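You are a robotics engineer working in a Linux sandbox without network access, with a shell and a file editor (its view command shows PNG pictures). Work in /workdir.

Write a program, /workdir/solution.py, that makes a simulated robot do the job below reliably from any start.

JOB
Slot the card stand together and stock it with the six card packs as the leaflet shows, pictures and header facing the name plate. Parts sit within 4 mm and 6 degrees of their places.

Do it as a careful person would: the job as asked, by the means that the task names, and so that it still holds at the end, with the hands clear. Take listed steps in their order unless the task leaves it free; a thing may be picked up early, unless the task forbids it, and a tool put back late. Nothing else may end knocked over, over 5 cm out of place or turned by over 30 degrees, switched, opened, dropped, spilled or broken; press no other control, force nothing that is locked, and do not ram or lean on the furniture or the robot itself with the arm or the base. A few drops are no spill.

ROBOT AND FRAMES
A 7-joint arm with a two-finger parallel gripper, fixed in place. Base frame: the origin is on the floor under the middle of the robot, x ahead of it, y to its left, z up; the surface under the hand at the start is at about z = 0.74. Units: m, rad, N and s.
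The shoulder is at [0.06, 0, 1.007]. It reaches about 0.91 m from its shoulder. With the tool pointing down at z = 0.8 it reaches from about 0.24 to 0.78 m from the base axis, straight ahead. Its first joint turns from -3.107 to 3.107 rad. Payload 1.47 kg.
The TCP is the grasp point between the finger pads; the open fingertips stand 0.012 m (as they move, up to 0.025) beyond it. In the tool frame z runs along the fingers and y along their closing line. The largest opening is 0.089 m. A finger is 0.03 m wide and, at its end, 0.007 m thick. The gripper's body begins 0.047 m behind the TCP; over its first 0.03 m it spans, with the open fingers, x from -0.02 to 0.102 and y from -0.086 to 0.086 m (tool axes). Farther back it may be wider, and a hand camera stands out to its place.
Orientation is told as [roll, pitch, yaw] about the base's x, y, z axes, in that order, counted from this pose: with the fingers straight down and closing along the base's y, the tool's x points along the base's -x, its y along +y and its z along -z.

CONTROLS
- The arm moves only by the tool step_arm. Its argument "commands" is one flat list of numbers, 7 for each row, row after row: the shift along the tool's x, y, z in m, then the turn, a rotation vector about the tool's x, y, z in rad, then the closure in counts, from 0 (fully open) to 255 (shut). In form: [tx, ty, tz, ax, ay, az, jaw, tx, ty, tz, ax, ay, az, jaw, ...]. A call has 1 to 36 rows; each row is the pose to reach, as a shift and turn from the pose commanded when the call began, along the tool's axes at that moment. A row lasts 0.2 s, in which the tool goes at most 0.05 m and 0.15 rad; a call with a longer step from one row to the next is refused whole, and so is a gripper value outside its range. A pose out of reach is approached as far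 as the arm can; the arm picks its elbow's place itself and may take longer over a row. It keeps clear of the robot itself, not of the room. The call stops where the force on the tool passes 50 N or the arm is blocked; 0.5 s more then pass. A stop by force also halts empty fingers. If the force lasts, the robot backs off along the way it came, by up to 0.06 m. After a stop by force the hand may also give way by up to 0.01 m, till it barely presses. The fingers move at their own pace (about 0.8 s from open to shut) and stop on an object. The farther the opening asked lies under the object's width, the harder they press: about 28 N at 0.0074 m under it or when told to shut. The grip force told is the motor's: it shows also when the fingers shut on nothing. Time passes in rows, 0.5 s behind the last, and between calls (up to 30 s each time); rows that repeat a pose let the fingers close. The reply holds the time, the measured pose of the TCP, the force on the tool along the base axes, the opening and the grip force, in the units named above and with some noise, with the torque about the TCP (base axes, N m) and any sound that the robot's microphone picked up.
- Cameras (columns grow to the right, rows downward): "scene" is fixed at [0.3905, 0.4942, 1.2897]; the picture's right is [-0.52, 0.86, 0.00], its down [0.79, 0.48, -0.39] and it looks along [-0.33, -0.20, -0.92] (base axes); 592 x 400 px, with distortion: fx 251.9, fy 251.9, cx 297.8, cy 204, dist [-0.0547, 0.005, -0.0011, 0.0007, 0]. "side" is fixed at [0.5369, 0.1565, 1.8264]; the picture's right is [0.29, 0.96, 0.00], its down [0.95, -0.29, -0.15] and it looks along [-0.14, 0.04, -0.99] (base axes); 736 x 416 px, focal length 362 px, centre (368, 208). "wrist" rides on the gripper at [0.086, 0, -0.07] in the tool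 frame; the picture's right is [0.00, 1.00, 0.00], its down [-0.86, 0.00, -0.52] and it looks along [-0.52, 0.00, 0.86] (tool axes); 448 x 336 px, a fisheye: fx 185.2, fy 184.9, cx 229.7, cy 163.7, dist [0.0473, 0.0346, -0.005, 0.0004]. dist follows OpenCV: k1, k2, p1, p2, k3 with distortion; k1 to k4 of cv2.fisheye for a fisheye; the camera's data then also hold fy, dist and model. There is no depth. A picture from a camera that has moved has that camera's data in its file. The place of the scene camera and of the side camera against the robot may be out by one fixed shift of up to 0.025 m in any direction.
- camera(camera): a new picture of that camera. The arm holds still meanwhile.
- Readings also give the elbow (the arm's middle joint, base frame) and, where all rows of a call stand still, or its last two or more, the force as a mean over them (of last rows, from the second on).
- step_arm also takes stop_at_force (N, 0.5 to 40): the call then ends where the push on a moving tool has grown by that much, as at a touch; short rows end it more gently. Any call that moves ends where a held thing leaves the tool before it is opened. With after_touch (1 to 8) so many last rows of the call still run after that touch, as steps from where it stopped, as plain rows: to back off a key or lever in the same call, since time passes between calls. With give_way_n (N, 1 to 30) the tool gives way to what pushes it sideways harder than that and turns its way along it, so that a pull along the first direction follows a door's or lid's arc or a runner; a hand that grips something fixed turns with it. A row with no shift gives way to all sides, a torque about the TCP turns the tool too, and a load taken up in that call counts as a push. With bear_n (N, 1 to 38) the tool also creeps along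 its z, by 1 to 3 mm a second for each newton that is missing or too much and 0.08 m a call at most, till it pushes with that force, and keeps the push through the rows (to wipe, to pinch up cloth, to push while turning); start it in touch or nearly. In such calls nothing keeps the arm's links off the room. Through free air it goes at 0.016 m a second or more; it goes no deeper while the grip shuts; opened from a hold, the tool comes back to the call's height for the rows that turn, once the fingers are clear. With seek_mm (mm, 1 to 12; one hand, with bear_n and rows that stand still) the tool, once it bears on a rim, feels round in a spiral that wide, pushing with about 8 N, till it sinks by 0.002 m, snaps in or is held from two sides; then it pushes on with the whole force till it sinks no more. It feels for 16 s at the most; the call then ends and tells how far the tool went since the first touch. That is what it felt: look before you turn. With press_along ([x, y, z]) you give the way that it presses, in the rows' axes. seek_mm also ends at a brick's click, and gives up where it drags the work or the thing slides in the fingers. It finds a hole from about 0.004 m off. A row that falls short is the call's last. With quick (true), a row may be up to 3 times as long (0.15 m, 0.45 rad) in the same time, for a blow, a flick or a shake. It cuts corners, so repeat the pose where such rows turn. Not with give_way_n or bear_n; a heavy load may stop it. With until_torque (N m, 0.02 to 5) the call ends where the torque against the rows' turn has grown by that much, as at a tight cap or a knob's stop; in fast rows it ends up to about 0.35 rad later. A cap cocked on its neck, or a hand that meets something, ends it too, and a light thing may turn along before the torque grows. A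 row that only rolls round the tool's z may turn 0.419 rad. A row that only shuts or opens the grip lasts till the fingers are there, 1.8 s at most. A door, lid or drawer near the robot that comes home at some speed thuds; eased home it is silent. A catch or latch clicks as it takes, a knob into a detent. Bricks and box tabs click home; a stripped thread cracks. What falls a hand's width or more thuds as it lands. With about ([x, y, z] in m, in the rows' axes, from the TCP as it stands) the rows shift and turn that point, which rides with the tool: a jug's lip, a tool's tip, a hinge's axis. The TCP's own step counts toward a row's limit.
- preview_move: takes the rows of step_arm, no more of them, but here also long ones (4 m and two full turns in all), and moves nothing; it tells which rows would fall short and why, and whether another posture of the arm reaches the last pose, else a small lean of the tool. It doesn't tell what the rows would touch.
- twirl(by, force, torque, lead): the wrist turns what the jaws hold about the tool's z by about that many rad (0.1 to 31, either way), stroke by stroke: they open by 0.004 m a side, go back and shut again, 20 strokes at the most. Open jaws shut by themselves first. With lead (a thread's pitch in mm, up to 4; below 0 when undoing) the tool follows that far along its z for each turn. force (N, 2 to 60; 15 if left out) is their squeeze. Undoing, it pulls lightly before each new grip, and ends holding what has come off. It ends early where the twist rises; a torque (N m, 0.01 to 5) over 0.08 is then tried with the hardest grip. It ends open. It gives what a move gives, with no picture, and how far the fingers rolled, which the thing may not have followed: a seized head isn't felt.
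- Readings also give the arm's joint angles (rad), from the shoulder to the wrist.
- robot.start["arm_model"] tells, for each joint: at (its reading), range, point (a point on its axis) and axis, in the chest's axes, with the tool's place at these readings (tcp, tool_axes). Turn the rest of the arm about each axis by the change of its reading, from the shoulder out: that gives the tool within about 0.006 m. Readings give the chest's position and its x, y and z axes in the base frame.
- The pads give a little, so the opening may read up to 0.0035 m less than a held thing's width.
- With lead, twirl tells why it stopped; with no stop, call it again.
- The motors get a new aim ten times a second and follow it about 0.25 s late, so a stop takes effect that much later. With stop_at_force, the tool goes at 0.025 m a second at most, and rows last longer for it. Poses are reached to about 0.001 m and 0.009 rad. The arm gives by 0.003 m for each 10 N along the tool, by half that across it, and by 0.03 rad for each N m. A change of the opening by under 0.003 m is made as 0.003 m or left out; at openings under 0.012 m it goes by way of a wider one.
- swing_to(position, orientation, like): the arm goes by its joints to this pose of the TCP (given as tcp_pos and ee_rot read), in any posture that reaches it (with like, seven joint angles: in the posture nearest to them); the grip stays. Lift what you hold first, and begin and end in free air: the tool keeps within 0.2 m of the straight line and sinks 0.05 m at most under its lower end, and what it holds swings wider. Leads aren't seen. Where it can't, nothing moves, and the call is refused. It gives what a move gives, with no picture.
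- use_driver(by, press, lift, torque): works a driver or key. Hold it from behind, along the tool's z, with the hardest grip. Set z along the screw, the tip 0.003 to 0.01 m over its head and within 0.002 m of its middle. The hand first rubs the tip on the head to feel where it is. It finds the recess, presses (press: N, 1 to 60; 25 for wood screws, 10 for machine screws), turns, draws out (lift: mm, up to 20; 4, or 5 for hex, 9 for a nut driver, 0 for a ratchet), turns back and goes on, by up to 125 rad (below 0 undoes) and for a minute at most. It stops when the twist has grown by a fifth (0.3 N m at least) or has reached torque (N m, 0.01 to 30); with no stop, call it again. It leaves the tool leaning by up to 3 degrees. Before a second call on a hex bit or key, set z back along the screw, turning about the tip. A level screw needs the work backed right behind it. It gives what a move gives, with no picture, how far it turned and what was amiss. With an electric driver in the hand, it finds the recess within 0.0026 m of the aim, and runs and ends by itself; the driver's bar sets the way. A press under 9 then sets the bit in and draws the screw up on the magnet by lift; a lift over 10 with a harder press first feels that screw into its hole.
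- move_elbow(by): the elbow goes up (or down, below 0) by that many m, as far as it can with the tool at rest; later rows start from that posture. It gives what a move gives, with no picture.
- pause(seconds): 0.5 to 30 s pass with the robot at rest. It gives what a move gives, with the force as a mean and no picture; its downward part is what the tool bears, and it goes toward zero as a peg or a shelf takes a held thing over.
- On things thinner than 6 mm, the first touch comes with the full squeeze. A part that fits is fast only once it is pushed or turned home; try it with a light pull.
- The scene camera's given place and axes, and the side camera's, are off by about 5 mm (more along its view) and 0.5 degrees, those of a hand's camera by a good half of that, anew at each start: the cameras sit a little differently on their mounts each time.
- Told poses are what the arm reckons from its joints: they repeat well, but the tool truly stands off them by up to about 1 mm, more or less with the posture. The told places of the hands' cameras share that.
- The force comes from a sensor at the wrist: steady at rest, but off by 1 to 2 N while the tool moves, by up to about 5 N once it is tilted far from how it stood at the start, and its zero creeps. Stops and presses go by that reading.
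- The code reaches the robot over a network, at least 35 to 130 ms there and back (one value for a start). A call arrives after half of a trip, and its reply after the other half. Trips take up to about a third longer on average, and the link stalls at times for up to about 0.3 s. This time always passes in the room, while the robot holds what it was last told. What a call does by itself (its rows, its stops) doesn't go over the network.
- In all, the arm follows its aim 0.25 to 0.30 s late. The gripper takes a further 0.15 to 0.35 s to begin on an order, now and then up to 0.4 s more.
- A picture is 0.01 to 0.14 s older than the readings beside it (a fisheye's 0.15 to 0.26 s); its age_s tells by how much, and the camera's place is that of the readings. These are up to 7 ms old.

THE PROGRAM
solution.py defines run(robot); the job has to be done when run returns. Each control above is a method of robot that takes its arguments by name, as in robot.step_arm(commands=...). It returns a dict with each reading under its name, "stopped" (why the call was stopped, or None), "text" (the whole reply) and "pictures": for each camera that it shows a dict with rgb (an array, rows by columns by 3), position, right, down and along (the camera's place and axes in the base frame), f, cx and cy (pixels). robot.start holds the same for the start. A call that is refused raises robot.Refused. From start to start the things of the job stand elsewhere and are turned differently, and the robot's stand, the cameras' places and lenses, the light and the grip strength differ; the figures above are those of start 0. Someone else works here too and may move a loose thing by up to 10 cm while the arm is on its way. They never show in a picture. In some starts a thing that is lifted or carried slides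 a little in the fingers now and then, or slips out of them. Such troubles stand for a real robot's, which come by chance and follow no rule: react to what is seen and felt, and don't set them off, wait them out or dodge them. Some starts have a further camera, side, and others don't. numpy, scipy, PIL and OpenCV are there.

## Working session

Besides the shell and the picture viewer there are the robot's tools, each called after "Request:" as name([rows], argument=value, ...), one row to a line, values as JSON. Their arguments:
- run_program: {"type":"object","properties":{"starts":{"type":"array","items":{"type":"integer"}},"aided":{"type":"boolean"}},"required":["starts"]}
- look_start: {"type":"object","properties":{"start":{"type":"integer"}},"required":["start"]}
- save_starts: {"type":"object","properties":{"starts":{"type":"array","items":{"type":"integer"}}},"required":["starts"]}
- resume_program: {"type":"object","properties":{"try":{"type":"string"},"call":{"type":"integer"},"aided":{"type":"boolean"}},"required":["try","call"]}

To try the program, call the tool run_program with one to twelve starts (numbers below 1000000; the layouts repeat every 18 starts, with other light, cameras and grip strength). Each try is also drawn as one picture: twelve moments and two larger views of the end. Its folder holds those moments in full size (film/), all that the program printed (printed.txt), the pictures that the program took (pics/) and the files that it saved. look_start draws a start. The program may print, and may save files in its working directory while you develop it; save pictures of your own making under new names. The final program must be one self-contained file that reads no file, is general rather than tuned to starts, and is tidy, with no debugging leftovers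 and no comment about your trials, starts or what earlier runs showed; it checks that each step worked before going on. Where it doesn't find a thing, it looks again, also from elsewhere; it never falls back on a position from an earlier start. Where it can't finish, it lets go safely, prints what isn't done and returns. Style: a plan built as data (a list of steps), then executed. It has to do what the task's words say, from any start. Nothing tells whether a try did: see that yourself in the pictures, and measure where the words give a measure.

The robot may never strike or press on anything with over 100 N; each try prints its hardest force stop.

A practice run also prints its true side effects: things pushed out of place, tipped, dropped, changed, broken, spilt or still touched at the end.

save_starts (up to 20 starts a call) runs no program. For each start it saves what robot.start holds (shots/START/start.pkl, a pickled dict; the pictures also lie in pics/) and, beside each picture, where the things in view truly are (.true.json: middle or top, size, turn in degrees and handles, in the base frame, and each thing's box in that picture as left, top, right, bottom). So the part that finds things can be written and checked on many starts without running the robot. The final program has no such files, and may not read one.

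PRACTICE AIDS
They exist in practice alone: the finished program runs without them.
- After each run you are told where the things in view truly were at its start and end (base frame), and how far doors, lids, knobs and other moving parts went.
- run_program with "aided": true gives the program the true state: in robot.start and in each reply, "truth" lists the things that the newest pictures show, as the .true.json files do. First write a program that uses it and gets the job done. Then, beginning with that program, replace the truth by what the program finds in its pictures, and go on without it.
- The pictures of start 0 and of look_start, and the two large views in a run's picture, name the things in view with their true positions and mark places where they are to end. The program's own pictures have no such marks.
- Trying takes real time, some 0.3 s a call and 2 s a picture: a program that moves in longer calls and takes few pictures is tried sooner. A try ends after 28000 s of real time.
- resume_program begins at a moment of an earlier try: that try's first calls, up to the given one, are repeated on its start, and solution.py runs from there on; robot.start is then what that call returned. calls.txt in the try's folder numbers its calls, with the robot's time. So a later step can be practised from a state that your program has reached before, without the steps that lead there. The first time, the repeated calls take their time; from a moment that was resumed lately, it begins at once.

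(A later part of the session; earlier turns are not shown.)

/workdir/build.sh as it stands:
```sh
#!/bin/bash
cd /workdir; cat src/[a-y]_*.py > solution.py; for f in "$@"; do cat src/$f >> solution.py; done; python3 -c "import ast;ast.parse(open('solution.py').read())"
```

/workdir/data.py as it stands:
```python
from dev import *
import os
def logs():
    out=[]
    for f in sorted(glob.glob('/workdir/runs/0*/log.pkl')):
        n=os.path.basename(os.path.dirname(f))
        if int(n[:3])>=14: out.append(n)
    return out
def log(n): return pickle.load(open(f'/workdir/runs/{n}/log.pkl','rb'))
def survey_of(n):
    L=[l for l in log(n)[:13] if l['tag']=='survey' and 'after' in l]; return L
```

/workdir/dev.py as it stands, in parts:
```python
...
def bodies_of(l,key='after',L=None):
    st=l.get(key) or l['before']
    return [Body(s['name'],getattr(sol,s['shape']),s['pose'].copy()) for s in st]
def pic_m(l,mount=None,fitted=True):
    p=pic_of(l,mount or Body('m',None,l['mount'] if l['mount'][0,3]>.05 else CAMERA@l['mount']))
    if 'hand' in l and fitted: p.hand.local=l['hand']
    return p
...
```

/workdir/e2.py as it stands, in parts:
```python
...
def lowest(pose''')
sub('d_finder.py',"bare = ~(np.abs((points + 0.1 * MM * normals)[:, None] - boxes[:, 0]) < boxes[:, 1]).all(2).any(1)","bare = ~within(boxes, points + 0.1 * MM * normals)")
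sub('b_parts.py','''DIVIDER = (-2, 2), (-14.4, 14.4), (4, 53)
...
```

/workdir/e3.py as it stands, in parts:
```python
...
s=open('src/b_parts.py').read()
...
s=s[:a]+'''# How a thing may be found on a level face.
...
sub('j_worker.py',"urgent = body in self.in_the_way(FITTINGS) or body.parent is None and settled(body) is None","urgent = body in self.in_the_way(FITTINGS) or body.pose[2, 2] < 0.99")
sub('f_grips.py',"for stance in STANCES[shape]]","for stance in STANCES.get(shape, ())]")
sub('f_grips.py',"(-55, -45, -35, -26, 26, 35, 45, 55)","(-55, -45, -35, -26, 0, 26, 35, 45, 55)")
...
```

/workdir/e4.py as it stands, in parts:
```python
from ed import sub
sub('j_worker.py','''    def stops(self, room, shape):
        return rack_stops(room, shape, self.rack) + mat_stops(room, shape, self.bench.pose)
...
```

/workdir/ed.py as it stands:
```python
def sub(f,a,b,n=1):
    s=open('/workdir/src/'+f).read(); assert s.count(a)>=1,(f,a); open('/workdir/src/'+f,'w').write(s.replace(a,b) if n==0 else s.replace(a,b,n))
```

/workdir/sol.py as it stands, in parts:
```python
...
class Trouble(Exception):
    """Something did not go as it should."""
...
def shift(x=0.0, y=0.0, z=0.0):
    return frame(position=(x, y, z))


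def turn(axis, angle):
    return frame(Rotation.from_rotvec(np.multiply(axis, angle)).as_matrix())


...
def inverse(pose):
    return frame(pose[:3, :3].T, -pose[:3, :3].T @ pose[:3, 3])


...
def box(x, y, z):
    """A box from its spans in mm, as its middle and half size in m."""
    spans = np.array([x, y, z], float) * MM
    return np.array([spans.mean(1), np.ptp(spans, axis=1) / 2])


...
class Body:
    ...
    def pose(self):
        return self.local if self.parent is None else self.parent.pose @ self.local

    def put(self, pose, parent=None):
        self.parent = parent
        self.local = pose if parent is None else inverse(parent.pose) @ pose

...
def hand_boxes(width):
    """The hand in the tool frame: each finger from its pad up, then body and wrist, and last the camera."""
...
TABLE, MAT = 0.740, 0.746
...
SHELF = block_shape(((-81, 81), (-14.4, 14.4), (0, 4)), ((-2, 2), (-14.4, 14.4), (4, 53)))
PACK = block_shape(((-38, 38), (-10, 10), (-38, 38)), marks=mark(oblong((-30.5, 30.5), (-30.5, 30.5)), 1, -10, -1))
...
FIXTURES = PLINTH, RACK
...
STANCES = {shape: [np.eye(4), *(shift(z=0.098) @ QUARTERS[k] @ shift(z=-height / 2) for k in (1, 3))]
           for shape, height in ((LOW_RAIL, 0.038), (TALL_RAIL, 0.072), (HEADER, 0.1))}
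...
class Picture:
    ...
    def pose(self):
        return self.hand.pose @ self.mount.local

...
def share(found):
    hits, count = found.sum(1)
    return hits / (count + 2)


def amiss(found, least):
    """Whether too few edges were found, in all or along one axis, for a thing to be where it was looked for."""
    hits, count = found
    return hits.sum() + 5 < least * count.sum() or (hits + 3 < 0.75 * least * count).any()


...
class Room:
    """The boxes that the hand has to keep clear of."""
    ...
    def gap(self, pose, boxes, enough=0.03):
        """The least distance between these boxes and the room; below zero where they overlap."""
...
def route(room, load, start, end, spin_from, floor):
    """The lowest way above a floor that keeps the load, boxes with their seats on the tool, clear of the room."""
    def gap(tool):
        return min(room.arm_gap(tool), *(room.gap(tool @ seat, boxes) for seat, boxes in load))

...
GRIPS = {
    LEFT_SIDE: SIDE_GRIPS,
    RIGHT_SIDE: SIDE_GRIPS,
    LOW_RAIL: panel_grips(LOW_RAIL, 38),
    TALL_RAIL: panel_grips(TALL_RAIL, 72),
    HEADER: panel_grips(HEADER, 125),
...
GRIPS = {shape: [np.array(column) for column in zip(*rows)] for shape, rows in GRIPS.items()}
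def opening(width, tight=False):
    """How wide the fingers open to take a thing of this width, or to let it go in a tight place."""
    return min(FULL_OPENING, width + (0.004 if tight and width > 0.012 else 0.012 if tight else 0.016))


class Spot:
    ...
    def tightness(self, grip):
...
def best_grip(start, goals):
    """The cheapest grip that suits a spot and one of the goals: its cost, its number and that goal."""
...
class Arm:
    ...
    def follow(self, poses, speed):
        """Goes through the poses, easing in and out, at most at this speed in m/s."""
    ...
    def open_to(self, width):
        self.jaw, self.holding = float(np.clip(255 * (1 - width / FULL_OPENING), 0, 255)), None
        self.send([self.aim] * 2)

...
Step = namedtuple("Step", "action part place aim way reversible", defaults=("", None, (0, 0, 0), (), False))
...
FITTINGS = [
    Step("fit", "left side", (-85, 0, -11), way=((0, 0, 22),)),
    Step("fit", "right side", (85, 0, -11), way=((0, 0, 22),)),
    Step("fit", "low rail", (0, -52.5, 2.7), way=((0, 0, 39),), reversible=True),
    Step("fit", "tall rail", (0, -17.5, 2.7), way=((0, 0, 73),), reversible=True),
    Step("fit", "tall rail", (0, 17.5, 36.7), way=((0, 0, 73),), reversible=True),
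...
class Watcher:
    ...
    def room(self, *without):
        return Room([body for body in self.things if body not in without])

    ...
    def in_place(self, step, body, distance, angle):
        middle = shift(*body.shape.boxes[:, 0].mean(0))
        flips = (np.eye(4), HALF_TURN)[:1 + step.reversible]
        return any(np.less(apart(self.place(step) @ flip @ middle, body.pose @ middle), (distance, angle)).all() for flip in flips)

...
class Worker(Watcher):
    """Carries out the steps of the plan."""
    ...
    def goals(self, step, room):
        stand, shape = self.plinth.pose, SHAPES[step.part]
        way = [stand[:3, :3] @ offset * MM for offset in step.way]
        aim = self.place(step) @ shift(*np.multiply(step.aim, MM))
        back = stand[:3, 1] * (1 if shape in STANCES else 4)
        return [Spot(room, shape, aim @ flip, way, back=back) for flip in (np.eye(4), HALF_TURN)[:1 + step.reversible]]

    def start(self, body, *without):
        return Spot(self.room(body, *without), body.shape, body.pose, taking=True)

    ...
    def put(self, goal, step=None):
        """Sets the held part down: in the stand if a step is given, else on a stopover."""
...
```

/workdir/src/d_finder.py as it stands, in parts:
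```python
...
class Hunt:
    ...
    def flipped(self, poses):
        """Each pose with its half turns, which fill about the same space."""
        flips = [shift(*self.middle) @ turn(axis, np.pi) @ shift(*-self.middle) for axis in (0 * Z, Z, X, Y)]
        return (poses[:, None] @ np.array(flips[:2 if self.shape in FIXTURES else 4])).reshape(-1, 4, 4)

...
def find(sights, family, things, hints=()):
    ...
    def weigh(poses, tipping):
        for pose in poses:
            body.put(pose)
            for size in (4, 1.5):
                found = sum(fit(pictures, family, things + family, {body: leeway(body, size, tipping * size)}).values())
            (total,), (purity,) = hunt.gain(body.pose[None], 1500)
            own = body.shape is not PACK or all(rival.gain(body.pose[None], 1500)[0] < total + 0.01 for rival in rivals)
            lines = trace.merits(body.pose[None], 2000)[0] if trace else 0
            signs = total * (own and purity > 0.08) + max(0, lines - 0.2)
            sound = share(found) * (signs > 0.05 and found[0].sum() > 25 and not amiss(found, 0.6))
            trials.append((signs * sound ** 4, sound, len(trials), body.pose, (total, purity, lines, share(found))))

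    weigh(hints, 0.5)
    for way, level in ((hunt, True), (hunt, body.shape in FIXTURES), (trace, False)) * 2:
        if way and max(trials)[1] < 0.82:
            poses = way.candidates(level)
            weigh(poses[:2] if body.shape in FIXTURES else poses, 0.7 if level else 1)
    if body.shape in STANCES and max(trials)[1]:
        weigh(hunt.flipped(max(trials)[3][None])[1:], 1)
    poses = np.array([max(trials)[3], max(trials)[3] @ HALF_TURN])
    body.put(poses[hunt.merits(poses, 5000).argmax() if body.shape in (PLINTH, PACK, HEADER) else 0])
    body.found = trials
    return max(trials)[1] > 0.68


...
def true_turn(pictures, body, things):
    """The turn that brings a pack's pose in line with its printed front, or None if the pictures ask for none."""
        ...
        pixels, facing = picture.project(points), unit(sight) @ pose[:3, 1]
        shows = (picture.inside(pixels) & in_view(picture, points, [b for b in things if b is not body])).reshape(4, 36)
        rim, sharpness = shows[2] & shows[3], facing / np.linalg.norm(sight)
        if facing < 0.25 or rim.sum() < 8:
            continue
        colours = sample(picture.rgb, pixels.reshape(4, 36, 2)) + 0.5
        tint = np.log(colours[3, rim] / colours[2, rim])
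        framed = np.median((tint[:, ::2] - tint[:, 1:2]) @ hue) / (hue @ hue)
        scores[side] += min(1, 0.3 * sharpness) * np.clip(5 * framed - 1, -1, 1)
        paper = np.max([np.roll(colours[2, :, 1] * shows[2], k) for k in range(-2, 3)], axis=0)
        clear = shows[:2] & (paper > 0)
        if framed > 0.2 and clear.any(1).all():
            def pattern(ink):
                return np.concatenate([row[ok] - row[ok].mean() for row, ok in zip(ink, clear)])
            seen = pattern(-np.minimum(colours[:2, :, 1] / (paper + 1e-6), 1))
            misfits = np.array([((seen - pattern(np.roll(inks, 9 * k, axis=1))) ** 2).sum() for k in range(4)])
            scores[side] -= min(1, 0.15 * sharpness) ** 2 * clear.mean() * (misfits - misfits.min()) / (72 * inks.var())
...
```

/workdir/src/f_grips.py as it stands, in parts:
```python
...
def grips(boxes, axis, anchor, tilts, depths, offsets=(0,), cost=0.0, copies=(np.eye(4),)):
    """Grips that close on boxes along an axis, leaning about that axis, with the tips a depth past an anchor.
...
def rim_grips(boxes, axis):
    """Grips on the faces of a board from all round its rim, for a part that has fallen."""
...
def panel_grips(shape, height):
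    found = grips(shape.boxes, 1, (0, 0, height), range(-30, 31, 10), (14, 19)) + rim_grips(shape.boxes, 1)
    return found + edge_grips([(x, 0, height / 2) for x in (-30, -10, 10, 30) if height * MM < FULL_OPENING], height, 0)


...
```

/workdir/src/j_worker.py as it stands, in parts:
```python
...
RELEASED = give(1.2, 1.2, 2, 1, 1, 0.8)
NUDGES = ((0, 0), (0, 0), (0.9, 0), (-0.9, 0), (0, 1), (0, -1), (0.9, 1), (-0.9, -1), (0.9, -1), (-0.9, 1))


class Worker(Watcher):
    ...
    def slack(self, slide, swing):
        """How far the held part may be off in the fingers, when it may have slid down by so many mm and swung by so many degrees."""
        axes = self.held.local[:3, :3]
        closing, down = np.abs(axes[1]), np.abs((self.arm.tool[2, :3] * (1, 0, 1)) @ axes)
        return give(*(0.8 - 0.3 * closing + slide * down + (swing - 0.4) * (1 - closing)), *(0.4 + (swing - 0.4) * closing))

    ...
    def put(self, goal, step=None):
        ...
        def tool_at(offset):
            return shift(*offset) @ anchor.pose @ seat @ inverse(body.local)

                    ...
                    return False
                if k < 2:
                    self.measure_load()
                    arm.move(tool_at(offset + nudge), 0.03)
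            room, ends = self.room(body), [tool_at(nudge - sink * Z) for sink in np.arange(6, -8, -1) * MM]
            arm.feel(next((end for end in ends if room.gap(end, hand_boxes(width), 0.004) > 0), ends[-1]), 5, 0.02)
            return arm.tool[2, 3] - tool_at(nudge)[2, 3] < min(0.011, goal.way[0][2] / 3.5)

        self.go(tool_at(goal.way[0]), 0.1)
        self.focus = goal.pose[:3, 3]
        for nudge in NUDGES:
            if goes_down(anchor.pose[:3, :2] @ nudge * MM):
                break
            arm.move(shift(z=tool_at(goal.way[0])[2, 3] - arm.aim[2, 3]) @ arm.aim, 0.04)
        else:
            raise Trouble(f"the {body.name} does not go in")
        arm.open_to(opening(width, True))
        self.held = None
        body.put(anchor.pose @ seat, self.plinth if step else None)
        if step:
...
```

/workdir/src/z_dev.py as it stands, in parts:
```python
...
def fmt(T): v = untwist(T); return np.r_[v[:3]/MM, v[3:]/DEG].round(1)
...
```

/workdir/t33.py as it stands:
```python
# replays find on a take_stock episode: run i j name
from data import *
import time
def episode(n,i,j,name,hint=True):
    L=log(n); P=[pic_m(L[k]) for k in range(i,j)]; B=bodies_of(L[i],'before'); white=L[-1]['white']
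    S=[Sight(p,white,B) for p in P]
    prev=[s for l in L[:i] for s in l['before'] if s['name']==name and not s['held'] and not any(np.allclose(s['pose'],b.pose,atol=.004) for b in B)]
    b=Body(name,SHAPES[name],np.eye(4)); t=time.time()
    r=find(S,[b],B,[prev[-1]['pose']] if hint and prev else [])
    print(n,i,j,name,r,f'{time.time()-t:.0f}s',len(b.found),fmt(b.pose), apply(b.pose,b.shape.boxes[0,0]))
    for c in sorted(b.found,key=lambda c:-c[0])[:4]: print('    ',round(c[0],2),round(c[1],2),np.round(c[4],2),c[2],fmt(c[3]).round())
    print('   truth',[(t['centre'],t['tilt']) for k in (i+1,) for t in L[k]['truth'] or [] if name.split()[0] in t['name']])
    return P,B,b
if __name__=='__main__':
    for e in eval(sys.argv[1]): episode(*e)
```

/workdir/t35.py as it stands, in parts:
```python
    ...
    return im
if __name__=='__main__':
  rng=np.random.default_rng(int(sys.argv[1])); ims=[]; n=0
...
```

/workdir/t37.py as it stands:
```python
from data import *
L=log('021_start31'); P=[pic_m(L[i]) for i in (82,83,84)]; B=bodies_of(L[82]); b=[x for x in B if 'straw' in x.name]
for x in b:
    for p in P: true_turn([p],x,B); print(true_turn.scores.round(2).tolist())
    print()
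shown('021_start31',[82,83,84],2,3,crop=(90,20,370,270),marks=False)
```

View /workdir/v/s.png

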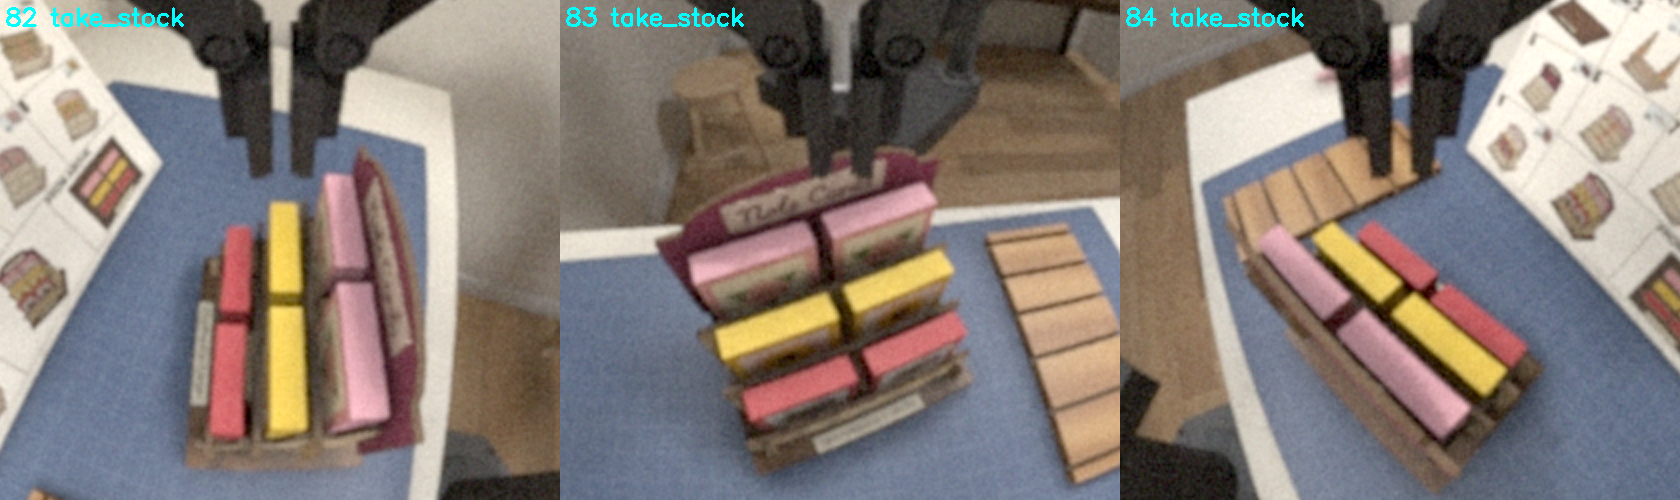

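```bash
cd /workdir && cat > e5.py <<'EOF'
from ed import sub
sub('d_finder.py',"scores[side] += min(1, 0.3 * sharpness) * np.clip(5 * framed - 1, -1, 1)","scores[side] += min(1, 0.3 * sharpness, 1.5 * rim.mean() * facing) * np.clip(5 * framed - 1, -1, 1)")
sub('d_finder.py',"""        flips = [shift(*self.middle) @ turn(axis, np.pi) @ shift(*-self.middle) for axis in (0 * Z, Z, X, Y)]
""","""        middle = max(self.shape.boxes, key=lambda box: box[1].prod())[0]
        flips = [shift(*middle) @ turn(axis, np.pi) @ shift(*-middle) for axis in (0 * Z, Z, X, Y)]
""")
sub('d_finder.py',"    if body.shape in STANCES and max(trials)[1]:","    if body.shape not in (*FIXTURES, PACK) and max(trials)[1]:")
sub('d_finder.py',"""            sound = share(found) * (signs > 0.05 and found[0].sum() > 25 and not amiss(found, 0.6))
""","""            free = body.shape not in (SHELF, PACK) or Room(things).gap(body.pose, body.shape.boxes) > -0.004
            sound = share(found) * (free and signs > 0.05 and found[0].sum() > 25 and not amiss(found, 0.6))
""")
sub('j_worker.py',"*(0.4 + (swing - 0.4) * closing))","*(0.4 + (swing - 0.4) * (0.3 + 0.7 * closing)))")
EOF
python3 e5.py; cat > t38.py <<'EOF'
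# margins of the print reading: believed (true) pose vs the 7 other turns, by stage
from data import *
R={}
for n in logs():
    if int(n[:3])<19 or n in('020_start4','020_start14'): continue
    L=log(n); eps=[]
    for i,l in enumerate(L):
        if 'after' in l and l['tag'] in('take','put') and 'pack' in l['name'] and not any(s['held'] for s in l['after']): eps.append((l['tag'],[i],[l['index']]))
    if L[-1]['tag']=='take_stock' and 'after' in L[-1] and n!='021_start31': eps.append(('inspect',[len(L)-3,len(L)-2,len(L)-1],[k for k,s in enumerate(L[-1]['after']) if 'pack' in s['name']]))
    eps.append(('survey',[i for i,l in enumerate(L) if l['tag']=='survey' and 'after' in l],[k for k,s in enumerate(L[5]['after']) if 'pack' in s['name']]))
    for tag,idx,ks in eps:
        P=[pic_m(L[i]) for i in idx]; B=bodies_of(L[idx[-1]])
        for k in ks:
            true_turn(P,B[k],B); s=true_turn.scores.copy(); s[0]-=.15; s[:,0]-=.05
            R.setdefault((tag,B[k].name[:3]),[]).append((s[0].max()-s[1].max(),s[0,0]-s[0,1:].max(),n,idx[0]))
for k,v in sorted(R.items()):
    a=np.array([x[:2] for x in v]); print(k,len(v),'side',np.percentile(a[:,0],(0,10,50)).round(2),'quarter',np.percentile(a[:,1],(0,10,50)).round(2),[(x[2],x[3],round(x[0],2),round(x[1],2)) for x in v if x[0]<-.08 or x[1]<-.025])
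EOF
python3 t38.py; python3 t37.py; python3 t33.py "[('021_start24',73,76,'shelf')]"
```

```text
('inspect', 'ros') 34 side [0.  0.3 0.5] quarter [0.   0.   0.06] []
('inspect', 'str') 34 side [0. 0. 0.] quarter [0. 0. 0.] []
('inspect', 'sun') 34 side [0.   0.   0.32] quarter [0.   0.   0.02] []
('put', 'ros') 39 side [0.   0.36 0.48] quarter [0.   0.07 0.11] []
('put', 'str') 39 side [0.   0.19 0.47] quarter [0.   0.   0.08] []
('put', 'sun') 36 side [0.   0.42 0.46] quarter [0.   0.06 0.13] []
('survey', 'ros') 36 side [-0.65  0.76  1.41] quarter [0.   0.   0.04] [('019_start16', 1, np.float64(-0.65), np.float64(0.0))]
('survey', 'str') 36 side [0.46 0.6  1.22] quarter [0. 0. 0.] []
('survey', 'sun') 36 side [0.47 0.64 1.4 ] quarter [0.   0.   0.05] []
('take', 'ros') 44 side [-0.68  0.15  0.73] quarter [0.   0.03 0.27] [('019_start16', 51, np.float64(-0.68), np.float64(0.0))]
('take', 'str') 40 side [0.   0.38 0.7 ] quarter [-0.45  0.    0.15] [('020_start8', 79, np.float64(1.0), np.float64(-0.45))]
('take', 'sun') 36 side [0.   0.45 0.69] quarter [-0.    0.06  0.27] []
[[0.2, 0.15, 0.15, 0.15], [0.05, 0.0, 0.0, 0.0]]
[[0.2, 0.15, 0.15, 0.15], [0.05, 0.0, 0.0, 0.0]]
[[0.2, 0.15, 0.15, 0.15], [0.16, 0.11, 0.11, 0.11]]

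[[0.2, 0.15, 0.15, 0.15], [0.05, 0.0, 0.0, 0.0]]
[[0.2, 0.15, 0.15, 0.15], [0.05, 0.0, 0.0, 0.0]]
[[0.2, 0.15, 0.15, 0.15], [0.05, 0.0, 0.0, 0.0]]

021_start24 73 76 shelf True 5s 35 [407.25 202.4  797.94 -25.23   4.94 -31.03] [0.408 0.203 0.8  ]
     0.53 0.91 [0.49 0.6  0.46 0.91] 32 [407. 202. 798. -25.   5. -31.]
     0.53 0.91 [0.49 0.58 0.46 0.91] 29 [407. 202. 798.   7.  33. 145.]
     0 0 0 0 [0. 0. 0. 0. 0. 0.]
     0.0 0.0 [-0.65 -0.8  -0.19  0.05] 1 [645. 199. 746.  -0.   0.  -2.]
   truth [([0.372, 0.145, 0.864], 0), ([0.412, 0.213, 0.821], 25), ([0.391, 0.174, 0.83], 0)]
```

```bash
cd /workdir && cat > t39.py <<'EOF'
from data import *
R={}
for n in logs():
    if int(n[:3])<20 or n in('020_start4','020_start14'): continue
    L=log(n)
    for i,l in enumerate(L[:-3]):
        if 'after' in l and l['tag']=='take' and 'pack' in l['name'] and not any(s['held'] for s in l['after']) and L[i+2]['tag']=='measure_load' and 'after' in L[i+3] and L[i+3]['after'][l['index']]['placed']:
            row=[]
            for j in (i,i+1,i+2,i+3):
                B=bodies_of(L[j]); k=l['index']; true_turn([pic_m(L[j])],B[k],B); s=true_turn.scores.copy(); s[0]-=.15; s[:,0]-=.05
                row+=[s[0].max()-s[1].max(),s[0,0]-s[0,1:].max()]
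            R.setdefault(l['name'][:3],[]).append(row+[int(n[:3])*100+int(n.split('start')[1]),i])
for k,v in R.items():
    v=np.array(v); print(k,len(v)); print(np.percentile(v[:,:8],(0,10,25,50),axis=0).round(2)); print(v[v[:,1]<.06].round(2))
EOF
python3 t39.py
```

```text
ros 25
[[0.69 0.14 0.64 0.29 0.9  0.67 0.45 0.09]
 [0.72 0.23 0.9  0.62 0.91 0.69 0.46 0.09]
 [0.73 0.27 0.91 0.73 0.92 0.73 0.47 0.1 ]
 [0.74 0.29 0.93 0.77 0.93 0.79 0.48 0.11]]
[]
sun 24
[[ 0.43 -0.    0.35 -0.    0.66  0.19  0.31  0.04]
 [ 0.62  0.09  0.66  0.18  0.87  0.44  0.43  0.06]
 [ 0.68  0.23  0.86  0.57  0.88  0.46  0.44  0.11]
 [ 0.7   0.31  0.89  0.73  0.9   0.57  0.46  0.13]]
[[   0.64   -0.      0.58   -0.      0.96    0.43    0.48    0.09 2121.     77.  ]
 [   0.43   -0.      0.35    0.      0.91    0.46    0.5     0.12 2132.     70.  ]]
str 24
[[0.42 0.02 0.62 0.14 0.62 0.16 0.24 0.02]
 [0.68 0.12 0.86 0.35 0.87 0.37 0.43 0.06]
 [0.7  0.15 0.88 0.39 0.89 0.43 0.46 0.08]
 [0.72 0.16 0.91 0.46 0.91 0.46 0.48 0.09]]
[[   0.46    0.05    0.68    0.2     0.68    0.21    0.31    0.02 2008.     80.  ]
 [   0.42    0.02    0.62    0.14    0.62    0.16    0.24    0.02 2131.     78.  ]]
```

```bash
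cd /workdir && cat > t40.py <<'EOF'
from data import *
def state(n,i,key='before'):
    L=log(n); w=Worker.__new__(Worker); w.things=bodies_of(L[i],key); w.bench,_,w.rack=w.things[:3]; w.plinth=[b for b in w.things if b.name=='plinth'][0]; w.placed={}; w.missing=[]; w.held=None
    for s,b in zip(L[i][key],w.things):
        if s['parent']=='rack': b.put(b.pose,w.rack)
    for st in FITTINGS:
        for s,b in zip(L[i][key],w.things):
            if s['placed'] and b.name==st.part and w.in_place(st,b,.01,.2): w.placed[st]=b; b.put(b.pose,w.plinth)
    return w
if __name__=='__main__':
  for n,i in (('021_start28',19),):
    w=state(n,i); st=next(s for s in FITTINGS if s not in w.placed); print(st.part)
    for b in w.things:
        if b.name==st.part and b not in w.placed.values():
            sp=w.start(b); G=w.goals(st,sp.room); c,g,goal=best_grip(sp,G); print(c,g)
            for g in range(0,28):
                print(g,GRIPS[b.shape][2][g].round(1),sp.guess[g].round(1),round(sp.tightness(g),1),[(x.guess[g].round(1),round(x.tightness(g),1)) for x in G]) if g in(12,13,14,15) else 0
EOF
python3 t40.py
```

```text
low rail
inf None
12 1.2 0.0 inf [(np.float64(0.0), 0.0), (np.float64(1.5), 0.0)]
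13 1.0 0.0 inf [(np.float64(0.0), 0.0), (np.float64(1.5), 0.0)]
14 1.2 0.0 inf [(np.float64(1.5), 0.0), (np.float64(0.0), 0.0)]
15 1.0 0.0 inf [(np.float64(1.5), 0.0), (np.float64(0.0), 0.0)]
```

```bash
cd /workdir && cat > t41.py <<'EOF'
from t40 import *
w=state('021_start28',19); b=[x for x in w.things if x.name=='low rail'][0]; sp=w.start(b)
for g in (12,13):
  for o in sp.room.bodies:
    gp=Room([o]).gap(sp.tools[g],hand_boxes(opening(.005)))
    if gp<.01: print(g,o.name,round(gp*1000,2),fmt(inverse(w.rack.pose)@o.pose))
print(fmt(inverse(w.rack.pose)@b.pose))
for n in logs()[-16:]:
    L=log(n); B=bodies_of(L[11]); print(n,[fmt(inverse(B[2].pose)@B[k].pose)[[1,3]].round(1).tolist() for k in (3,4,5,6,7,8)])
EOF
python3 t41.py
```

```text
12 tall rail 1.01 [-0.06 44.17  6.3  -0.   -0.82  0.27]
13 rack 5.88 [0. 0. 0. 0. 0. 0.]
13 tall rail -3.99 [-0.06 44.17  6.3  -0.   -0.82  0.27]
[ 0.3   2.19  6.01 -1.74 -0.82 -0.7 ]
020_start0 [[-0.7, 0.2], [44.4, 0.1], [89.5, 0.2], [139.7, -0.2], [195.2, 0.0], [250.7, 0.1]]
020_start14 [[-0.5, 0.3], [44.6, 0.0], [90.0, 0.4], [140.3, 0.3], [195.7, 0.3], [250.8, 0.2]]
020_start17 [[-0.4, 0.3], [44.6, -0.0], [90.0, 0.3], [140.3, 0.2], [195.4, 0.1], [250.7, 0.1]]
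020_start4 [[-0.4, 0.2], [44.8, 0.1], [89.8, 0.3], [139.9, -0.1], [195.4, 0.3], [250.9, 0.3]]
020_start8 [[-0.3, 0.4], [44.5, 0.0], [90.0, 0.4], [140.2, -0.0], [195.7, 0.3], [250.8, 0.3]]
020_start9 [[-0.4, 0.3], [44.6, -0.0], [89.9, 0.3], [140.1, -0.0], [195.6, 0.1], [250.9, 0.1]]
021_start19 [[-0.6, -0.1], [44.6, 0.0], [90.0, 0.2], [139.8, -0.2], [195.5, 0.1], [250.8, 0.2]]
021_start21 [[-120.0, 0.0], [-120.3, 0.4], [-75.4, 0.1], [-30.3, 0.0], [20.0, 0.0], [75.4, 0.0]]
021_start23 [[-0.2, 0.0], [44.6, -0.0], [89.9, 0.1], [140.0, -0.2], [195.6, 0.3], [251.0, 0.3]]
021_start24 [[-0.6, -0.3], [44.6, -0.2], [90.2, 0.3], [140.3, 0.1], [195.5, -0.1], [250.8, 0.1]]
021_start28 [[2.2, -1.7], [44.2, -0.0], [89.5, 0.4], [139.3, -0.0], [194.7, 0.2], [250.1, 0.2]]
021_start29 [[-0.4, 0.3], [44.7, 0.1], [89.9, 0.4], [139.8, -0.3], [195.4, 0.2], [250.8, 0.2]]
021_start30 [[-0.5, -0.2], [44.6, -0.4], [90.0, 0.1], [140.1, 0.0], [195.6, 0.1], [250.8, 0.1]]
021_start31 [[-0.2, 0.1], [44.7, -0.2], [89.9, -0.1], [140.1, -0.3], [195.7, -0.0], [250.6, 0.0]]
021_start32 [[-0.4, -0.1], [44.7, 0.1], [89.8, 0.4], [140.5, 0.5], [195.6, 0.3], [250.9, 0.4]]
021_start33 [[-0.2, 0.1], [44.8, -0.0], [90.0, 0.2], [140.1, 0.2], [195.6, 0.2], [250.6, 0.1]]
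```

```bash
cd /workdir && cat > e6.py <<'EOF'
from ed import sub
sub('f_grips.py',"""    found = grips(shape.boxes, 1, (0, 0, height), range(-30, 31, 10), (14, 19)) + rim_grips(shape.boxes, 1)
""","""    found = grips(shape.boxes, 1, (0, 0, height), range(-30, 31, 10), (14, 19)) + rim_grips(shape.boxes, 1)
    found += grips(shape.boxes, 1, (0, 0, height), (0,), (10,), cost=1)
""")
sub('j_worker.py',"""        self.go(tool_at(goal.way[0]), 0.1)
        self.focus = goal.pose[:3, 3]
        for nudge in NUDGES:
""","""        self.go(tool_at(goal.way[0]), 0.1)
        self.focus = goal.pose[:3, 3]
        for nudge in NUDGES if step else WIDE_NUDGES:
""")
sub('j_worker.py',"(0.9, -1), (-0.9, 1))\n","(0.9, -1), (-0.9, 1))\nWIDE_NUDGES = [(0, y) for y in (0, 0, 1, -1, 2, -2, 3, -3)]\n")
EOF
python3 e6.py; sed -i "s/w.bench,_,w.rack=w.things\[:3\]; w.plinth/w.bench=w.things[0]; w.rack=[b for b in w.things if b.name=='rack'][0]; w.plinth/" t40.py
cat > src/z_drop.py <<'EOF'

# dev only: lets go of panels on the way, to exercise the recovery
Logged = Worker
PLAN = [Step("survey"), Step("gather"), *FITTINGS[:6]]
class Worker(Logged):
    def __init__(self, robot):
        super().__init__(robot); self.dropped = set(); self.rng = np.random.default_rng(int(abs(robot.start['joint angles'][0]) * 1e3 + robot.start['pictures']['wrist']['rgb'].sum()) % 99991)
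    def go(self, pose, speed=0.14, floor=MAT + 0.085):
        b, arm = self.held, self.arm
        if b and b.shape in STANCES and b not in self.dropped and self.rng.random() < 0.6:
            self.dropped.add(b)
            legs = route(self.room(b), [(np.eye(4), hand_boxes(round(arm.width, 3))), (b.local, b.shape.boxes)], arm.aim, pose, arm.spin, floor)
            P = sum(legs, []); k = int(len(P) * self.rng.uniform(.15, 1)) + 1
            arm.follow(P[:k], speed); w = arm.width; arm.open_to(w + .004); arm.open_to(0)
            raise Trouble('test drop')
        if b: self.dropped.add(b)
        super().go(pose, speed, floor)
    def attempt(self, step):
        self.fails = 0
        return super().attempt(step)
    def take_stock(self, target):
        self.fails += 1
        if self.fails > 4: raise RuntimeError('gave up')
        return super().take_stock(target)
EOF
./build.sh z_dev.py z_drop.py
```

```text
(no output)
```

Request:
run_program(starts=[36,37,39,41,42,47], aided=true)

```text
start 36: the program ran to its end; ended at 210 s after 71 calls; force stops 0; side effects: none; picture: runs/022_start36/film.png
truly, at the start (base frame, m): stand plinth middle [0.458, 0.323, 0.755], turned 149.0 degrees; stepped side middle [0.274, 0.508, 0.824], turned -135.0 degrees; stepped side middle [0.318, 0.552, 0.824], turned -135.0 degrees; low rail middle [0.178, 0.411, 0.771], turned -45.0 degrees; tall rail middle [0.21, 0.443, 0.788], turned -45.0 degrees; tall rail middle [0.241, 0.475, 0.788], turned -45.0 degrees; header panel middle [0.354, 0.589, 0.814], turned -45.0 degrees; divided shelf middle [0.675, 0.202, 0.772], turned -45.0 degrees; strawberry card pack middle [0.537, 0.148, 0.784], turned -42.0 degrees; strawberry card pack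 middle [0.574, 0.021, 0.784], turned -49.0 degrees; divided shelf middle [0.807, 0.273, 0.772], turned 7.0 degrees; sunflower card pack middle [0.665, 0.114, 0.784], turned -42.0 degrees; sunflower card pack middle [0.653, 0.047, 0.784], turned -71.0 degrees; divided shelf middle [0.539, 0.421, 0.772], turned -45.0 degrees; rose card pack middle [0.583, 0.195, 0.784], turned -42.0 degrees; rose card pack middle [0.581, -0.047, 0.784], turned -58.0 degrees
truly, at the end (base frame, m): stand plinth middle [0.458, 0.323, 0.755], turned 149.0 degrees; stepped side middle [0.485, 0.455, 0.783], turned 134.0 degrees; stepped side middle [0.318, 0.552, 0.824], turned -135.0 degrees; low rail middle [0.178, 0.411, 0.771], turned -45.0 degrees; tall rail middle [0.21, 0.443, 0.788], turned -45.0 degrees; tall rail middle [0.241, 0.475, 0.788], turned -45.0 degrees; header panel middle [0.354, 0.589, 0.814], turned -45.0 degrees; divided shelf middle [0.675, 0.202, 0.772], turned -45.0 degrees; strawberry card pack middle [0.537, 0.148, 0.784], turned -42.0 degrees; strawberry card pack middle [0.574, 0.021, 0.784], turned -49.0 degrees; divided shelf middle [0.807, 0.273, 0.772], turned 7.0 degrees; sunflower card pack middle [0.665, 0.114, 0.784], turned -42.0 degrees; sunflower card pack middle [0.653, 0.047, 0.784], turned -71.0 degrees; divided shelf middle [0.539, 0.42, 0.772], turned -45.0 degrees; rose card pack middle [0.583, 0.195, 0.784], turned -42.0 degrees; rose card pack middle [0.581, -0.047, 0.784], turned -58.0 degrees
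Traceback (most recent call last):
  File "solution.py", line 1918, in run
    try: _run(robot)
         ~~~~^^^^^^^
  File "solution.py", line 1836, in run
    trouble = worker.attempt(step)
  File "solution.py", line 1944, in attempt
    return super().attempt(step)
           ~~~~~~~~~~~~~~~^^^^^^
  File "solution.py", line 1820, in attempt
    self.take_stock(self.plinth.pose[:3, 3] if self.focus is None else self.focus)
    ~~~~~~~~~~~~~~~^^^^^^^^^^^^^^^^^^^^^^^^^^^^^^^^^^^^^^^^^^^^^^^^^^^^^^^^^^^^^^^
  File "solution.py", line 1947, in take_stock
    if self.fails > 4: raise RuntimeError('gave up')
                       ^^^^^^^^^^^^^^^^^^^^^^^^^^^^^
RuntimeError: gave up

t98 #13 TROUBLE test drop left side z1.052; lose left side; lose shelf; t115 #16 TROUBLE no left side can be taken None z0.989; t146 #19 TROUBLE no left side can be taken None z0.989; t172 #22 TROUBLE no left side can be taken None z0.990; t197 #25 TROUBLE no left side can be taken None z0.989 | worst 0

start 37: the program ran to its end; ended at 384 s after 186 calls; force stops 0; side effects: none; picture: runs/022_start37/film.png
truly, at the start (base frame, m): stand plinth middle [0.249, 0.343, 0.755], turned -141.0 degrees; stepped side middle [0.088, 0.597, 0.824], turned -131.0 degrees; stepped side middle [0.129, 0.644, 0.824], turned -131.0 degrees; low rail middle [-0.002, 0.494, 0.771], turned -41.0 degrees; tall rail middle [0.027, 0.528, 0.788], turned -41.0 degrees; tall rail middle [0.057, 0.562, 0.788], turned -41.0 degrees; header panel middle [0.162, 0.682, 0.814], turned -41.0 degrees; divided shelf middle [0.514, 0.302, 0.772], turned -38.0 degrees; strawberry card pack middle [0.371, 0.253, 0.784], turned -38.0 degrees; strawberry card pack middle [0.448, 0.076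, 0.784], turned 82.0 degrees; divided shelf middle [0.588, 0.32, 0.772], turned -46.0 degrees; sunflower card pack middle [0.474, 0.241, 0.784], turned -125.0 degrees; sunflower card pack middle [0.34, 0.178, 0.784], turned -13.0 degrees; divided shelf middle [0.349, 0.566, 0.772], turned -40.0 degrees; rose card pack middle [0.536, 0.172, 0.784], turned 120.0 degrees; rose card pack middle [0.612, 0.392, 0.784], turned 148.0 degrees
truly, at the end (base frame, m): stand plinth middle [0.249, 0.343, 0.755], turned -141.0 degrees; stepped side middle [0.312, 0.394, 0.825], turned -141.0 degrees; stepped side middle [0.186, 0.292, 0.825], turned -141.0 degrees; low rail middle [0.216, 0.384, 0.786], turned -141.0 degrees; tall rail middle [0.238, 0.357, 0.803], turned -141.0 degrees; tall rail middle [0.26, 0.329, 0.837], turned -141.0 degrees; header panel middle [0.282, 0.302, 0.897], turned -141.0 degrees; divided shelf middle [0.514, 0.302, 0.772], turned -38.0 degrees; strawberry card pack middle [0.371, 0.253, 0.784], turned -38.0 degrees; strawberry card pack middle [0.448, 0.076, 0.784], turned 82.0 degrees; divided shelf middle [0.588, 0.32, 0.772], turned -46.0 degrees; sunflower card pack middle [0.474, 0.241, 0.784], turned -125.0 degrees; sunflower card pack middle [0.34, 0.178, 0.784], turned -13.0 degrees; divided shelf middle [0.349, 0.566, 0.772], turned -40.0 degrees; rose card pack middle [0.536, 0.172, 0.784], turned 120.0 degrees; rose card pack middle [0.612, 0.392, 0.784], turned 148.0 degrees
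Not in place: shelf, shelf, shelf, rose pack, rose pack, sunflower pack, sunflower pack, strawberry pack, strawberry pack
t154 #21 TROUBLE test drop low rail z0.915; lose low rail; t221 #30 TROUBLE test drop tall rail z0.968; lose tall rail; move tall rail aside w72 lean 55>35; t330 #43 TROUBLE test drop tall rail z0.989; lose tall rail | worst 0.9

start 39: the program ran to its end; ended at 499 s after 243 calls; force stops 0; side effects: none; picture: runs/022_start39/film.png
truly, at the start (base frame, m): stand plinth middle [0.46, 0.205, 0.755], turned -45.0 degrees; stepped side middle [0.295, 0.393, 0.824], turned -135.0 degrees; stepped side middle [0.338, 0.437, 0.824], turned -135.0 degrees; low rail middle [0.198, 0.297, 0.771], turned -45.0 degrees; tall rail middle [0.23, 0.329, 0.788], turned -45.0 degrees; tall rail middle [0.262, 0.361, 0.788], turned -45.0 degrees; header panel middle [0.375, 0.474, 0.814], turned -45.0 degrees; divided shelf middle [0.693, 0.085, 0.772], turned -45.0 degrees; strawberry card pack middle [0.555, 0.032, 0.784], turned -42.0 degrees; strawberry card pack middle [0.631, 0.012, 0.784], turned -53.0 degrees; divided shelf middle [0.803, 0.147, 0.772], turned -142.0 degrees; sunflower card pack middle [0.783, -0.002, 0.784], turned 73.0 degrees; sunflower card pack middle [0.681, -0.029, 0.784], turned -131.0 degrees; divided shelf middle [0.62, 0.226, 0.772], turned 136.0 degrees; rose card pack middle [0.485, -0.048, 0.784], turned -49.0 degrees; rose card pack middle [0.718, -0.082, 0.784], turned -145.0 degrees
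truly, at the end (base frame, m): stand plinth middle [0.46, 0.205, 0.755], turned -45.0 degrees; stepped side middle [0.402, 0.262, 0.825], turned -45.0 degrees; stepped side middle [0.517, 0.148, 0.825], turned -45.0 degrees; low rail middle [0.423, 0.168, 0.786], turned 135.0 degrees; tall rail middle [0.448, 0.193, 0.803], turned 135.0 degrees; tall rail middle [0.472, 0.218, 0.837], turned -45.0 degrees; header panel middle [0.497, 0.242, 0.897], turned -45.0 degrees; divided shelf middle [0.693, 0.085, 0.772], turned -45.0 degrees; strawberry card pack middle [0.555, 0.032, 0.784], turned -42.0 degrees; strawberry card pack middle [0.631, 0.012, 0.784], turned -53.0 degrees; divided shelf middle [0.803, 0.147, 0.772], turned -142.0 degrees; sunflower card pack middle [0.783, -0.002, 0.784], turned 73.0 degrees; sunflower card pack middle [0.681, -0.029, 0.784], turned -131.0 degrees; divided shelf middle [0.621, 0.224, 0.772], turned 136.0 degrees; rose card pack middle [0.485, -0.048, 0.784], turned -49.0 degrees; rose card pack middle [0.718, -0.082, 0.784], turned -145.0 degrees
Not in place: shelf, shelf, shelf, rose pack, rose pack, sunflower pack, sunflower pack, strawberry pack, strawberry pack
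t154 #21 TROUBLE test drop low rail z0.930; lose low rail; move low rail aside w5 lean 34>60; swung low rail 12.7 -0.0 -0.1 0.4 0.8 -0.1; t261 #34 TROUBLE test drop tall rail z0.969; lose tall rail; t364 #47 TROUBLE test drop header z1.067; lose header; move header aside w5 lean 24>30; review None redo [] | worst 0.6

start 41: the program ran to its end; ended at 380 s after 136 calls; force stops 0; side effects: none; picture: runs/022_start41/film.png
truly, at the start (base frame, m): stand plinth middle [0.395, 0.319, 0.755], turned -155.0 degrees; stepped side middle [0.259, 0.5, 0.824], turned -135.0 degrees; stepped side middle [0.303, 0.543, 0.824], turned -135.0 degrees; low rail middle [0.163, 0.403, 0.771], turned -45.0 degrees; tall rail middle [0.194, 0.435, 0.788], turned -45.0 degrees; tall rail middle [0.226, 0.467, 0.788], turned -45.0 degrees; header panel middle [0.339, 0.58, 0.814], turned -45.0 degrees; divided shelf middle [0.63, 0.2, 0.772], turned 146.0 degrees; strawberry card pack middle [0.52, 0.138, 0.784], turned -42.0 degrees; strawberry card pack middle [0.615, -0.035, 0.784], turned 113.0 degrees; divided shelf middle [0.704, 0.237, 0.772], turned -45.0 degrees; sunflower card pack middle [0.789, 0.26, 0.784], turned -92.0 degrees; sunflower card pack middle [0.474, 0.092, 0.784], turned -49.0 degrees; divided shelf middle [0.523, 0.41, 0.772], turned -45.0 degrees; rose card pack middle [0.566, 0.184, 0.784], turned -42.0 degrees; rose card pack middle [0.73, 0.078, 0.784], turned -153.0 degrees
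truly, at the end (base frame, m): stand plinth middle [0.395, 0.319, 0.755], turned -155.0 degrees; stepped side middle [0.469, 0.353, 0.825], turned -155.0 degrees; stepped side middle [0.387, 0.472, 0.761], turned 14.0 degrees; low rail middle [0.163, 0.403, 0.771], turned -45.0 degrees; tall rail middle [0.194, 0.435, 0.788], turned -45.0 degrees; tall rail middle [0.226, 0.467, 0.788], turned -45.0 degrees; header panel middle [0.339, 0.58, 0.814], turned -45.0 degrees; divided shelf middle [0.63, 0.2, 0.772], turned 146.0 degrees; strawberry card pack middle [0.52, 0.138, 0.784], turned -42.0 degrees; strawberry card pack middle [0.615, -0.035, 0.784], turned 113.0 degrees; divided shelf middle [0.704, 0.237, 0.772], turned -45.0 degrees; sunflower card pack middle [0.789, 0.26, 0.784], turned -92.0 degrees; sunflower card pack middle [0.474, 0.092, 0.784], turned -49.0 degrees; divided shelf middle [0.523, 0.41, 0.772], turned -45.0 degrees; rose card pack middle [0.566, 0.184, 0.784], turned -42.0 degrees; rose card pack middle [0.73, 0.078, 0.784], turned -153.0 degrees
Traceback (most recent call last):
  File "solution.py", line 1918, in run
    try: _run(robot)
         ~~~~^^^^^^^
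  File "solution.py", line 1836, in run
    trouble = worker.attempt(step)
  File "solution.py", line 1944, in attempt
    return super().attempt(step)
           ~~~~~~~~~~~~~~~^^^^^^
  File "solution.py", line 1820, in attempt
    self.take_stock(self.plinth.pose[:3, 3] if self.focus is None else self.focus)
    ~~~~~~~~~~~~~~~^^^^^^^^^^^^^^^^^^^^^^^^^^^^^^^^^^^^^^^^^^^^^^^^^^^^^^^^^^^^^^^
  File "solution.py", line 1947, in take_stock
    if self.fails > 4: raise RuntimeError('gave up')
                       ^^^^^^^^^^^^^^^^^^^^^^^^^^^^^
RuntimeError: gave up

t118 #20 TROUBLE the rack is nowhere to be seen None z1.035; t270 #37 TROUBLE test drop right side z0.977; lose right side; t287 #40 TROUBLE no right side can be taken None z0.989; t316 #43 TROUBLE no right side can be taken None z0.990; t341 #46 TROUBLE no right side can be taken None z0.990; t367 #49 TROUBLE no right side can be taken None z0.989 | worst 0.8

start 42: the program ran to its end; ended at 502 s after 237 calls; force stops 0; side effects: none; picture: runs/022_start42/film.png
truly, at the start (base frame, m): stand plinth middle [0.391, 0.175, 0.755], turned 149.0 degrees; stepped side middle [0.287, 0.416, 0.824], turned -135.0 degrees; stepped side middle [0.331, 0.46, 0.824], turned -135.0 degrees; low rail middle [0.191, 0.32, 0.771], turned -45.0 degrees; tall rail middle [0.222, 0.351, 0.788], turned -45.0 degrees; tall rail middle [0.254, 0.383, 0.788], turned -45.0 degrees; header panel middle [0.368, 0.496, 0.814], turned -45.0 degrees; divided shelf middle [0.685, 0.107, 0.772], turned -45.0 degrees; strawberry card pack middle [0.604, 0.064, 0.784], turned -114.0 degrees; strawberry card pack middle [0.598, -0.092, 0.784], turned 120.0 degrees; divided shelf middle [0.731, 0.153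, 0.772], turned -45.0 degrees; sunflower card pack middle [0.747, -0.021, 0.784], turned 48.0 degrees; sunflower card pack middle [0.674, 0.001, 0.784], turned 131.0 degrees; divided shelf middle [0.551, 0.326, 0.772], turned -45.0 degrees; rose card pack middle [0.798, 0.154, 0.784], turned 126.0 degrees; rose card pack middle [0.542, 0.0, 0.784], turned -63.0 degrees
truly, at the end (base frame, m): stand plinth middle [0.391, 0.175, 0.755], turned 149.0 degrees; stepped side middle [0.461, 0.134, 0.825], turned 149.0 degrees; stepped side middle [0.322, 0.217, 0.825], turned 149.0 degrees; low rail middle [0.418, 0.221, 0.786], turned -31.0 degrees; tall rail middle [0.383, 0.161, 0.837], turned 149.0 degrees; tall rail middle [0.401, 0.191, 0.803], turned -31.0 degrees; header panel middle [0.365, 0.13, 0.897], turned 149.0 degrees; divided shelf middle [0.685, 0.107, 0.772], turned -45.0 degrees; strawberry card pack middle [0.604, 0.064, 0.784], turned -114.0 degrees; strawberry card pack middle [0.598, -0.092, 0.784], turned 120.0 degrees; divided shelf middle [0.731, 0.153, 0.772], turned -45.0 degrees; sunflower card pack middle [0.747, -0.021, 0.784], turned 48.0 degrees; sunflower card pack middle [0.674, 0.001, 0.784], turned 131.0 degrees; divided shelf middle [0.551, 0.326, 0.772], turned -45.0 degrees; rose card pack middle [0.798, 0.154, 0.784], turned 126.0 degrees; rose card pack middle [0.542, 0.0, 0.784], turned -63.0 degrees
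Not in place: shelf, shelf, shelf, rose pack, rose pack, sunflower pack, sunflower pack, strawberry pack, strawberry pack
t126 #17 TROUBLE test drop right side z0.891; lose right side; t167 #22 TROUBLE test drop low rail z0.944; lose low rail; move low rail aside w38 lean 32>55; swung low rail -0.9 -0.6 0.3 -5.1 -0.1 0.3; swung low rail -5.3 0.0 1.8 -0.4 3.0 -0.3; t288 #35 TROUBLE test drop tall rail z0.969; lose tall rail; lose tall rail; move tall rail aside w72 lean 13>45; lose tall rail; t318 #39 TROUBLE the tall rail is not where it was None z0.879; move tall rail aside w5 lean 62>60; lose tall rail; t402 #51 TROUBLE the tall rail is not where it was None z0.874 | worst 1.1

start 47: the program ran to its end; ended at 214 s after 80 calls; force stops 0; side effects: none; picture: runs/022_start47/film.png
truly, at the start (base frame, m): stand plinth middle [0.493, 0.207, 0.755], turned -138.0 degrees; stepped side middle [0.371, 0.399, 0.824], turned -134.0 degrees; stepped side middle [0.414, 0.443, 0.824], turned -134.0 degrees; low rail middle [0.276, 0.301, 0.771], turned -44.0 degrees; tall rail middle [0.307, 0.333, 0.788], turned -44.0 degrees; tall rail middle [0.339, 0.365, 0.788], turned -44.0 degrees; header panel middle [0.45, 0.48, 0.814], turned -44.0 degrees; divided shelf middle [0.797, 0.093, 0.772], turned 125.0 degrees; strawberry card pack middle [0.636, 0.04, 0.784], turned -41.0 degrees; strawberry card pack middle [0.634, -0.113, 0.784], turned -38.0 degrees; divided shelf middle [0.801, 0.178, 0.772], turned 140.0 degrees; sunflower card pack middle [0.771, 0.023, 0.784], turned -41.0 degrees; sunflower card pack middle [0.591, -0.006, 0.784], turned -48.0 degrees; divided shelf middle [0.663, 0.293, 0.772], turned 132.0 degrees; rose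 card pack middle [0.699, 0.075, 0.784], turned -112.0 degrees; rose card pack middle [0.813, -0.064, 0.784], turned -65.0 degrees
truly, at the end (base frame, m): stand plinth middle [0.493, 0.207, 0.755], turned -138.0 degrees; stepped side middle [0.523, 0.388, 0.757], turned 103.0 degrees; stepped side middle [0.415, 0.443, 0.824], turned -134.0 degrees; low rail middle [0.276, 0.301, 0.771], turned -44.0 degrees; tall rail middle [0.307, 0.333, 0.788], turned -44.0 degrees; tall rail middle [0.339, 0.365, 0.788], turned -44.0 degrees; header panel middle [0.45, 0.48, 0.814], turned -44.0 degrees; divided shelf middle [0.797, 0.093, 0.772], turned 125.0 degrees; strawberry card pack middle [0.636, 0.04, 0.784], turned -41.0 degrees; strawberry card pack middle [0.634, -0.113, 0.784], turned -38.0 degrees; divided shelf middle [0.801, 0.178, 0.772], turned 140.0 degrees; sunflower card pack middle [0.771, 0.023, 0.784], turned -41.0 degrees; sunflower card pack middle [0.591, -0.006, 0.784], turned -48.0 degrees; divided shelf middle [0.663, 0.293, 0.772], turned 132.0 degrees; rose card pack middle [0.699, 0.075, 0.784], turned -112.0 degrees; rose card pack middle [0.813, -0.064, 0.784], turned -65.0 degrees
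Traceback (most recent call last):
  File "solution.py", line 1918, in run
    try: _run(robot)
         ~~~~^^^^^^^
  File "solution.py", line 1836, in run
    trouble = worker.attempt(step)
  File "solution.py", line 1944, in attempt
    return super().attempt(step)
           ~~~~~~~~~~~~~~~^^^^^^
  File "solution.py", line 1820, in attempt
    self.take_stock(self.plinth.pose[:3, 3] if self.focus is None else self.focus)
    ~~~~~~~~~~~~~~~^^^^^^^^^^^^^^^^^^^^^^^^^^^^^^^^^^^^^^^^^^^^^^^^^^^^^^^^^^^^^^^
  File "solution.py", line 1947, in take_stock
    if self.fails > 4: raise RuntimeError('gave up')
                       ^^^^^^^^^^^^^^^^^^^^^^^^^^^^^
RuntimeError: gave up

t100 #13 TROUBLE test drop left side z1.053; lose left side; t118 #16 TROUBLE no left side can be taken None z0.990; t148 #19 TROUBLE no left side can be taken None z0.990; t175 #22 TROUBLE no left side can be taken None z0.989; t201 #25 TROUBLE no left side can be taken None z0.989 | worst 0
```

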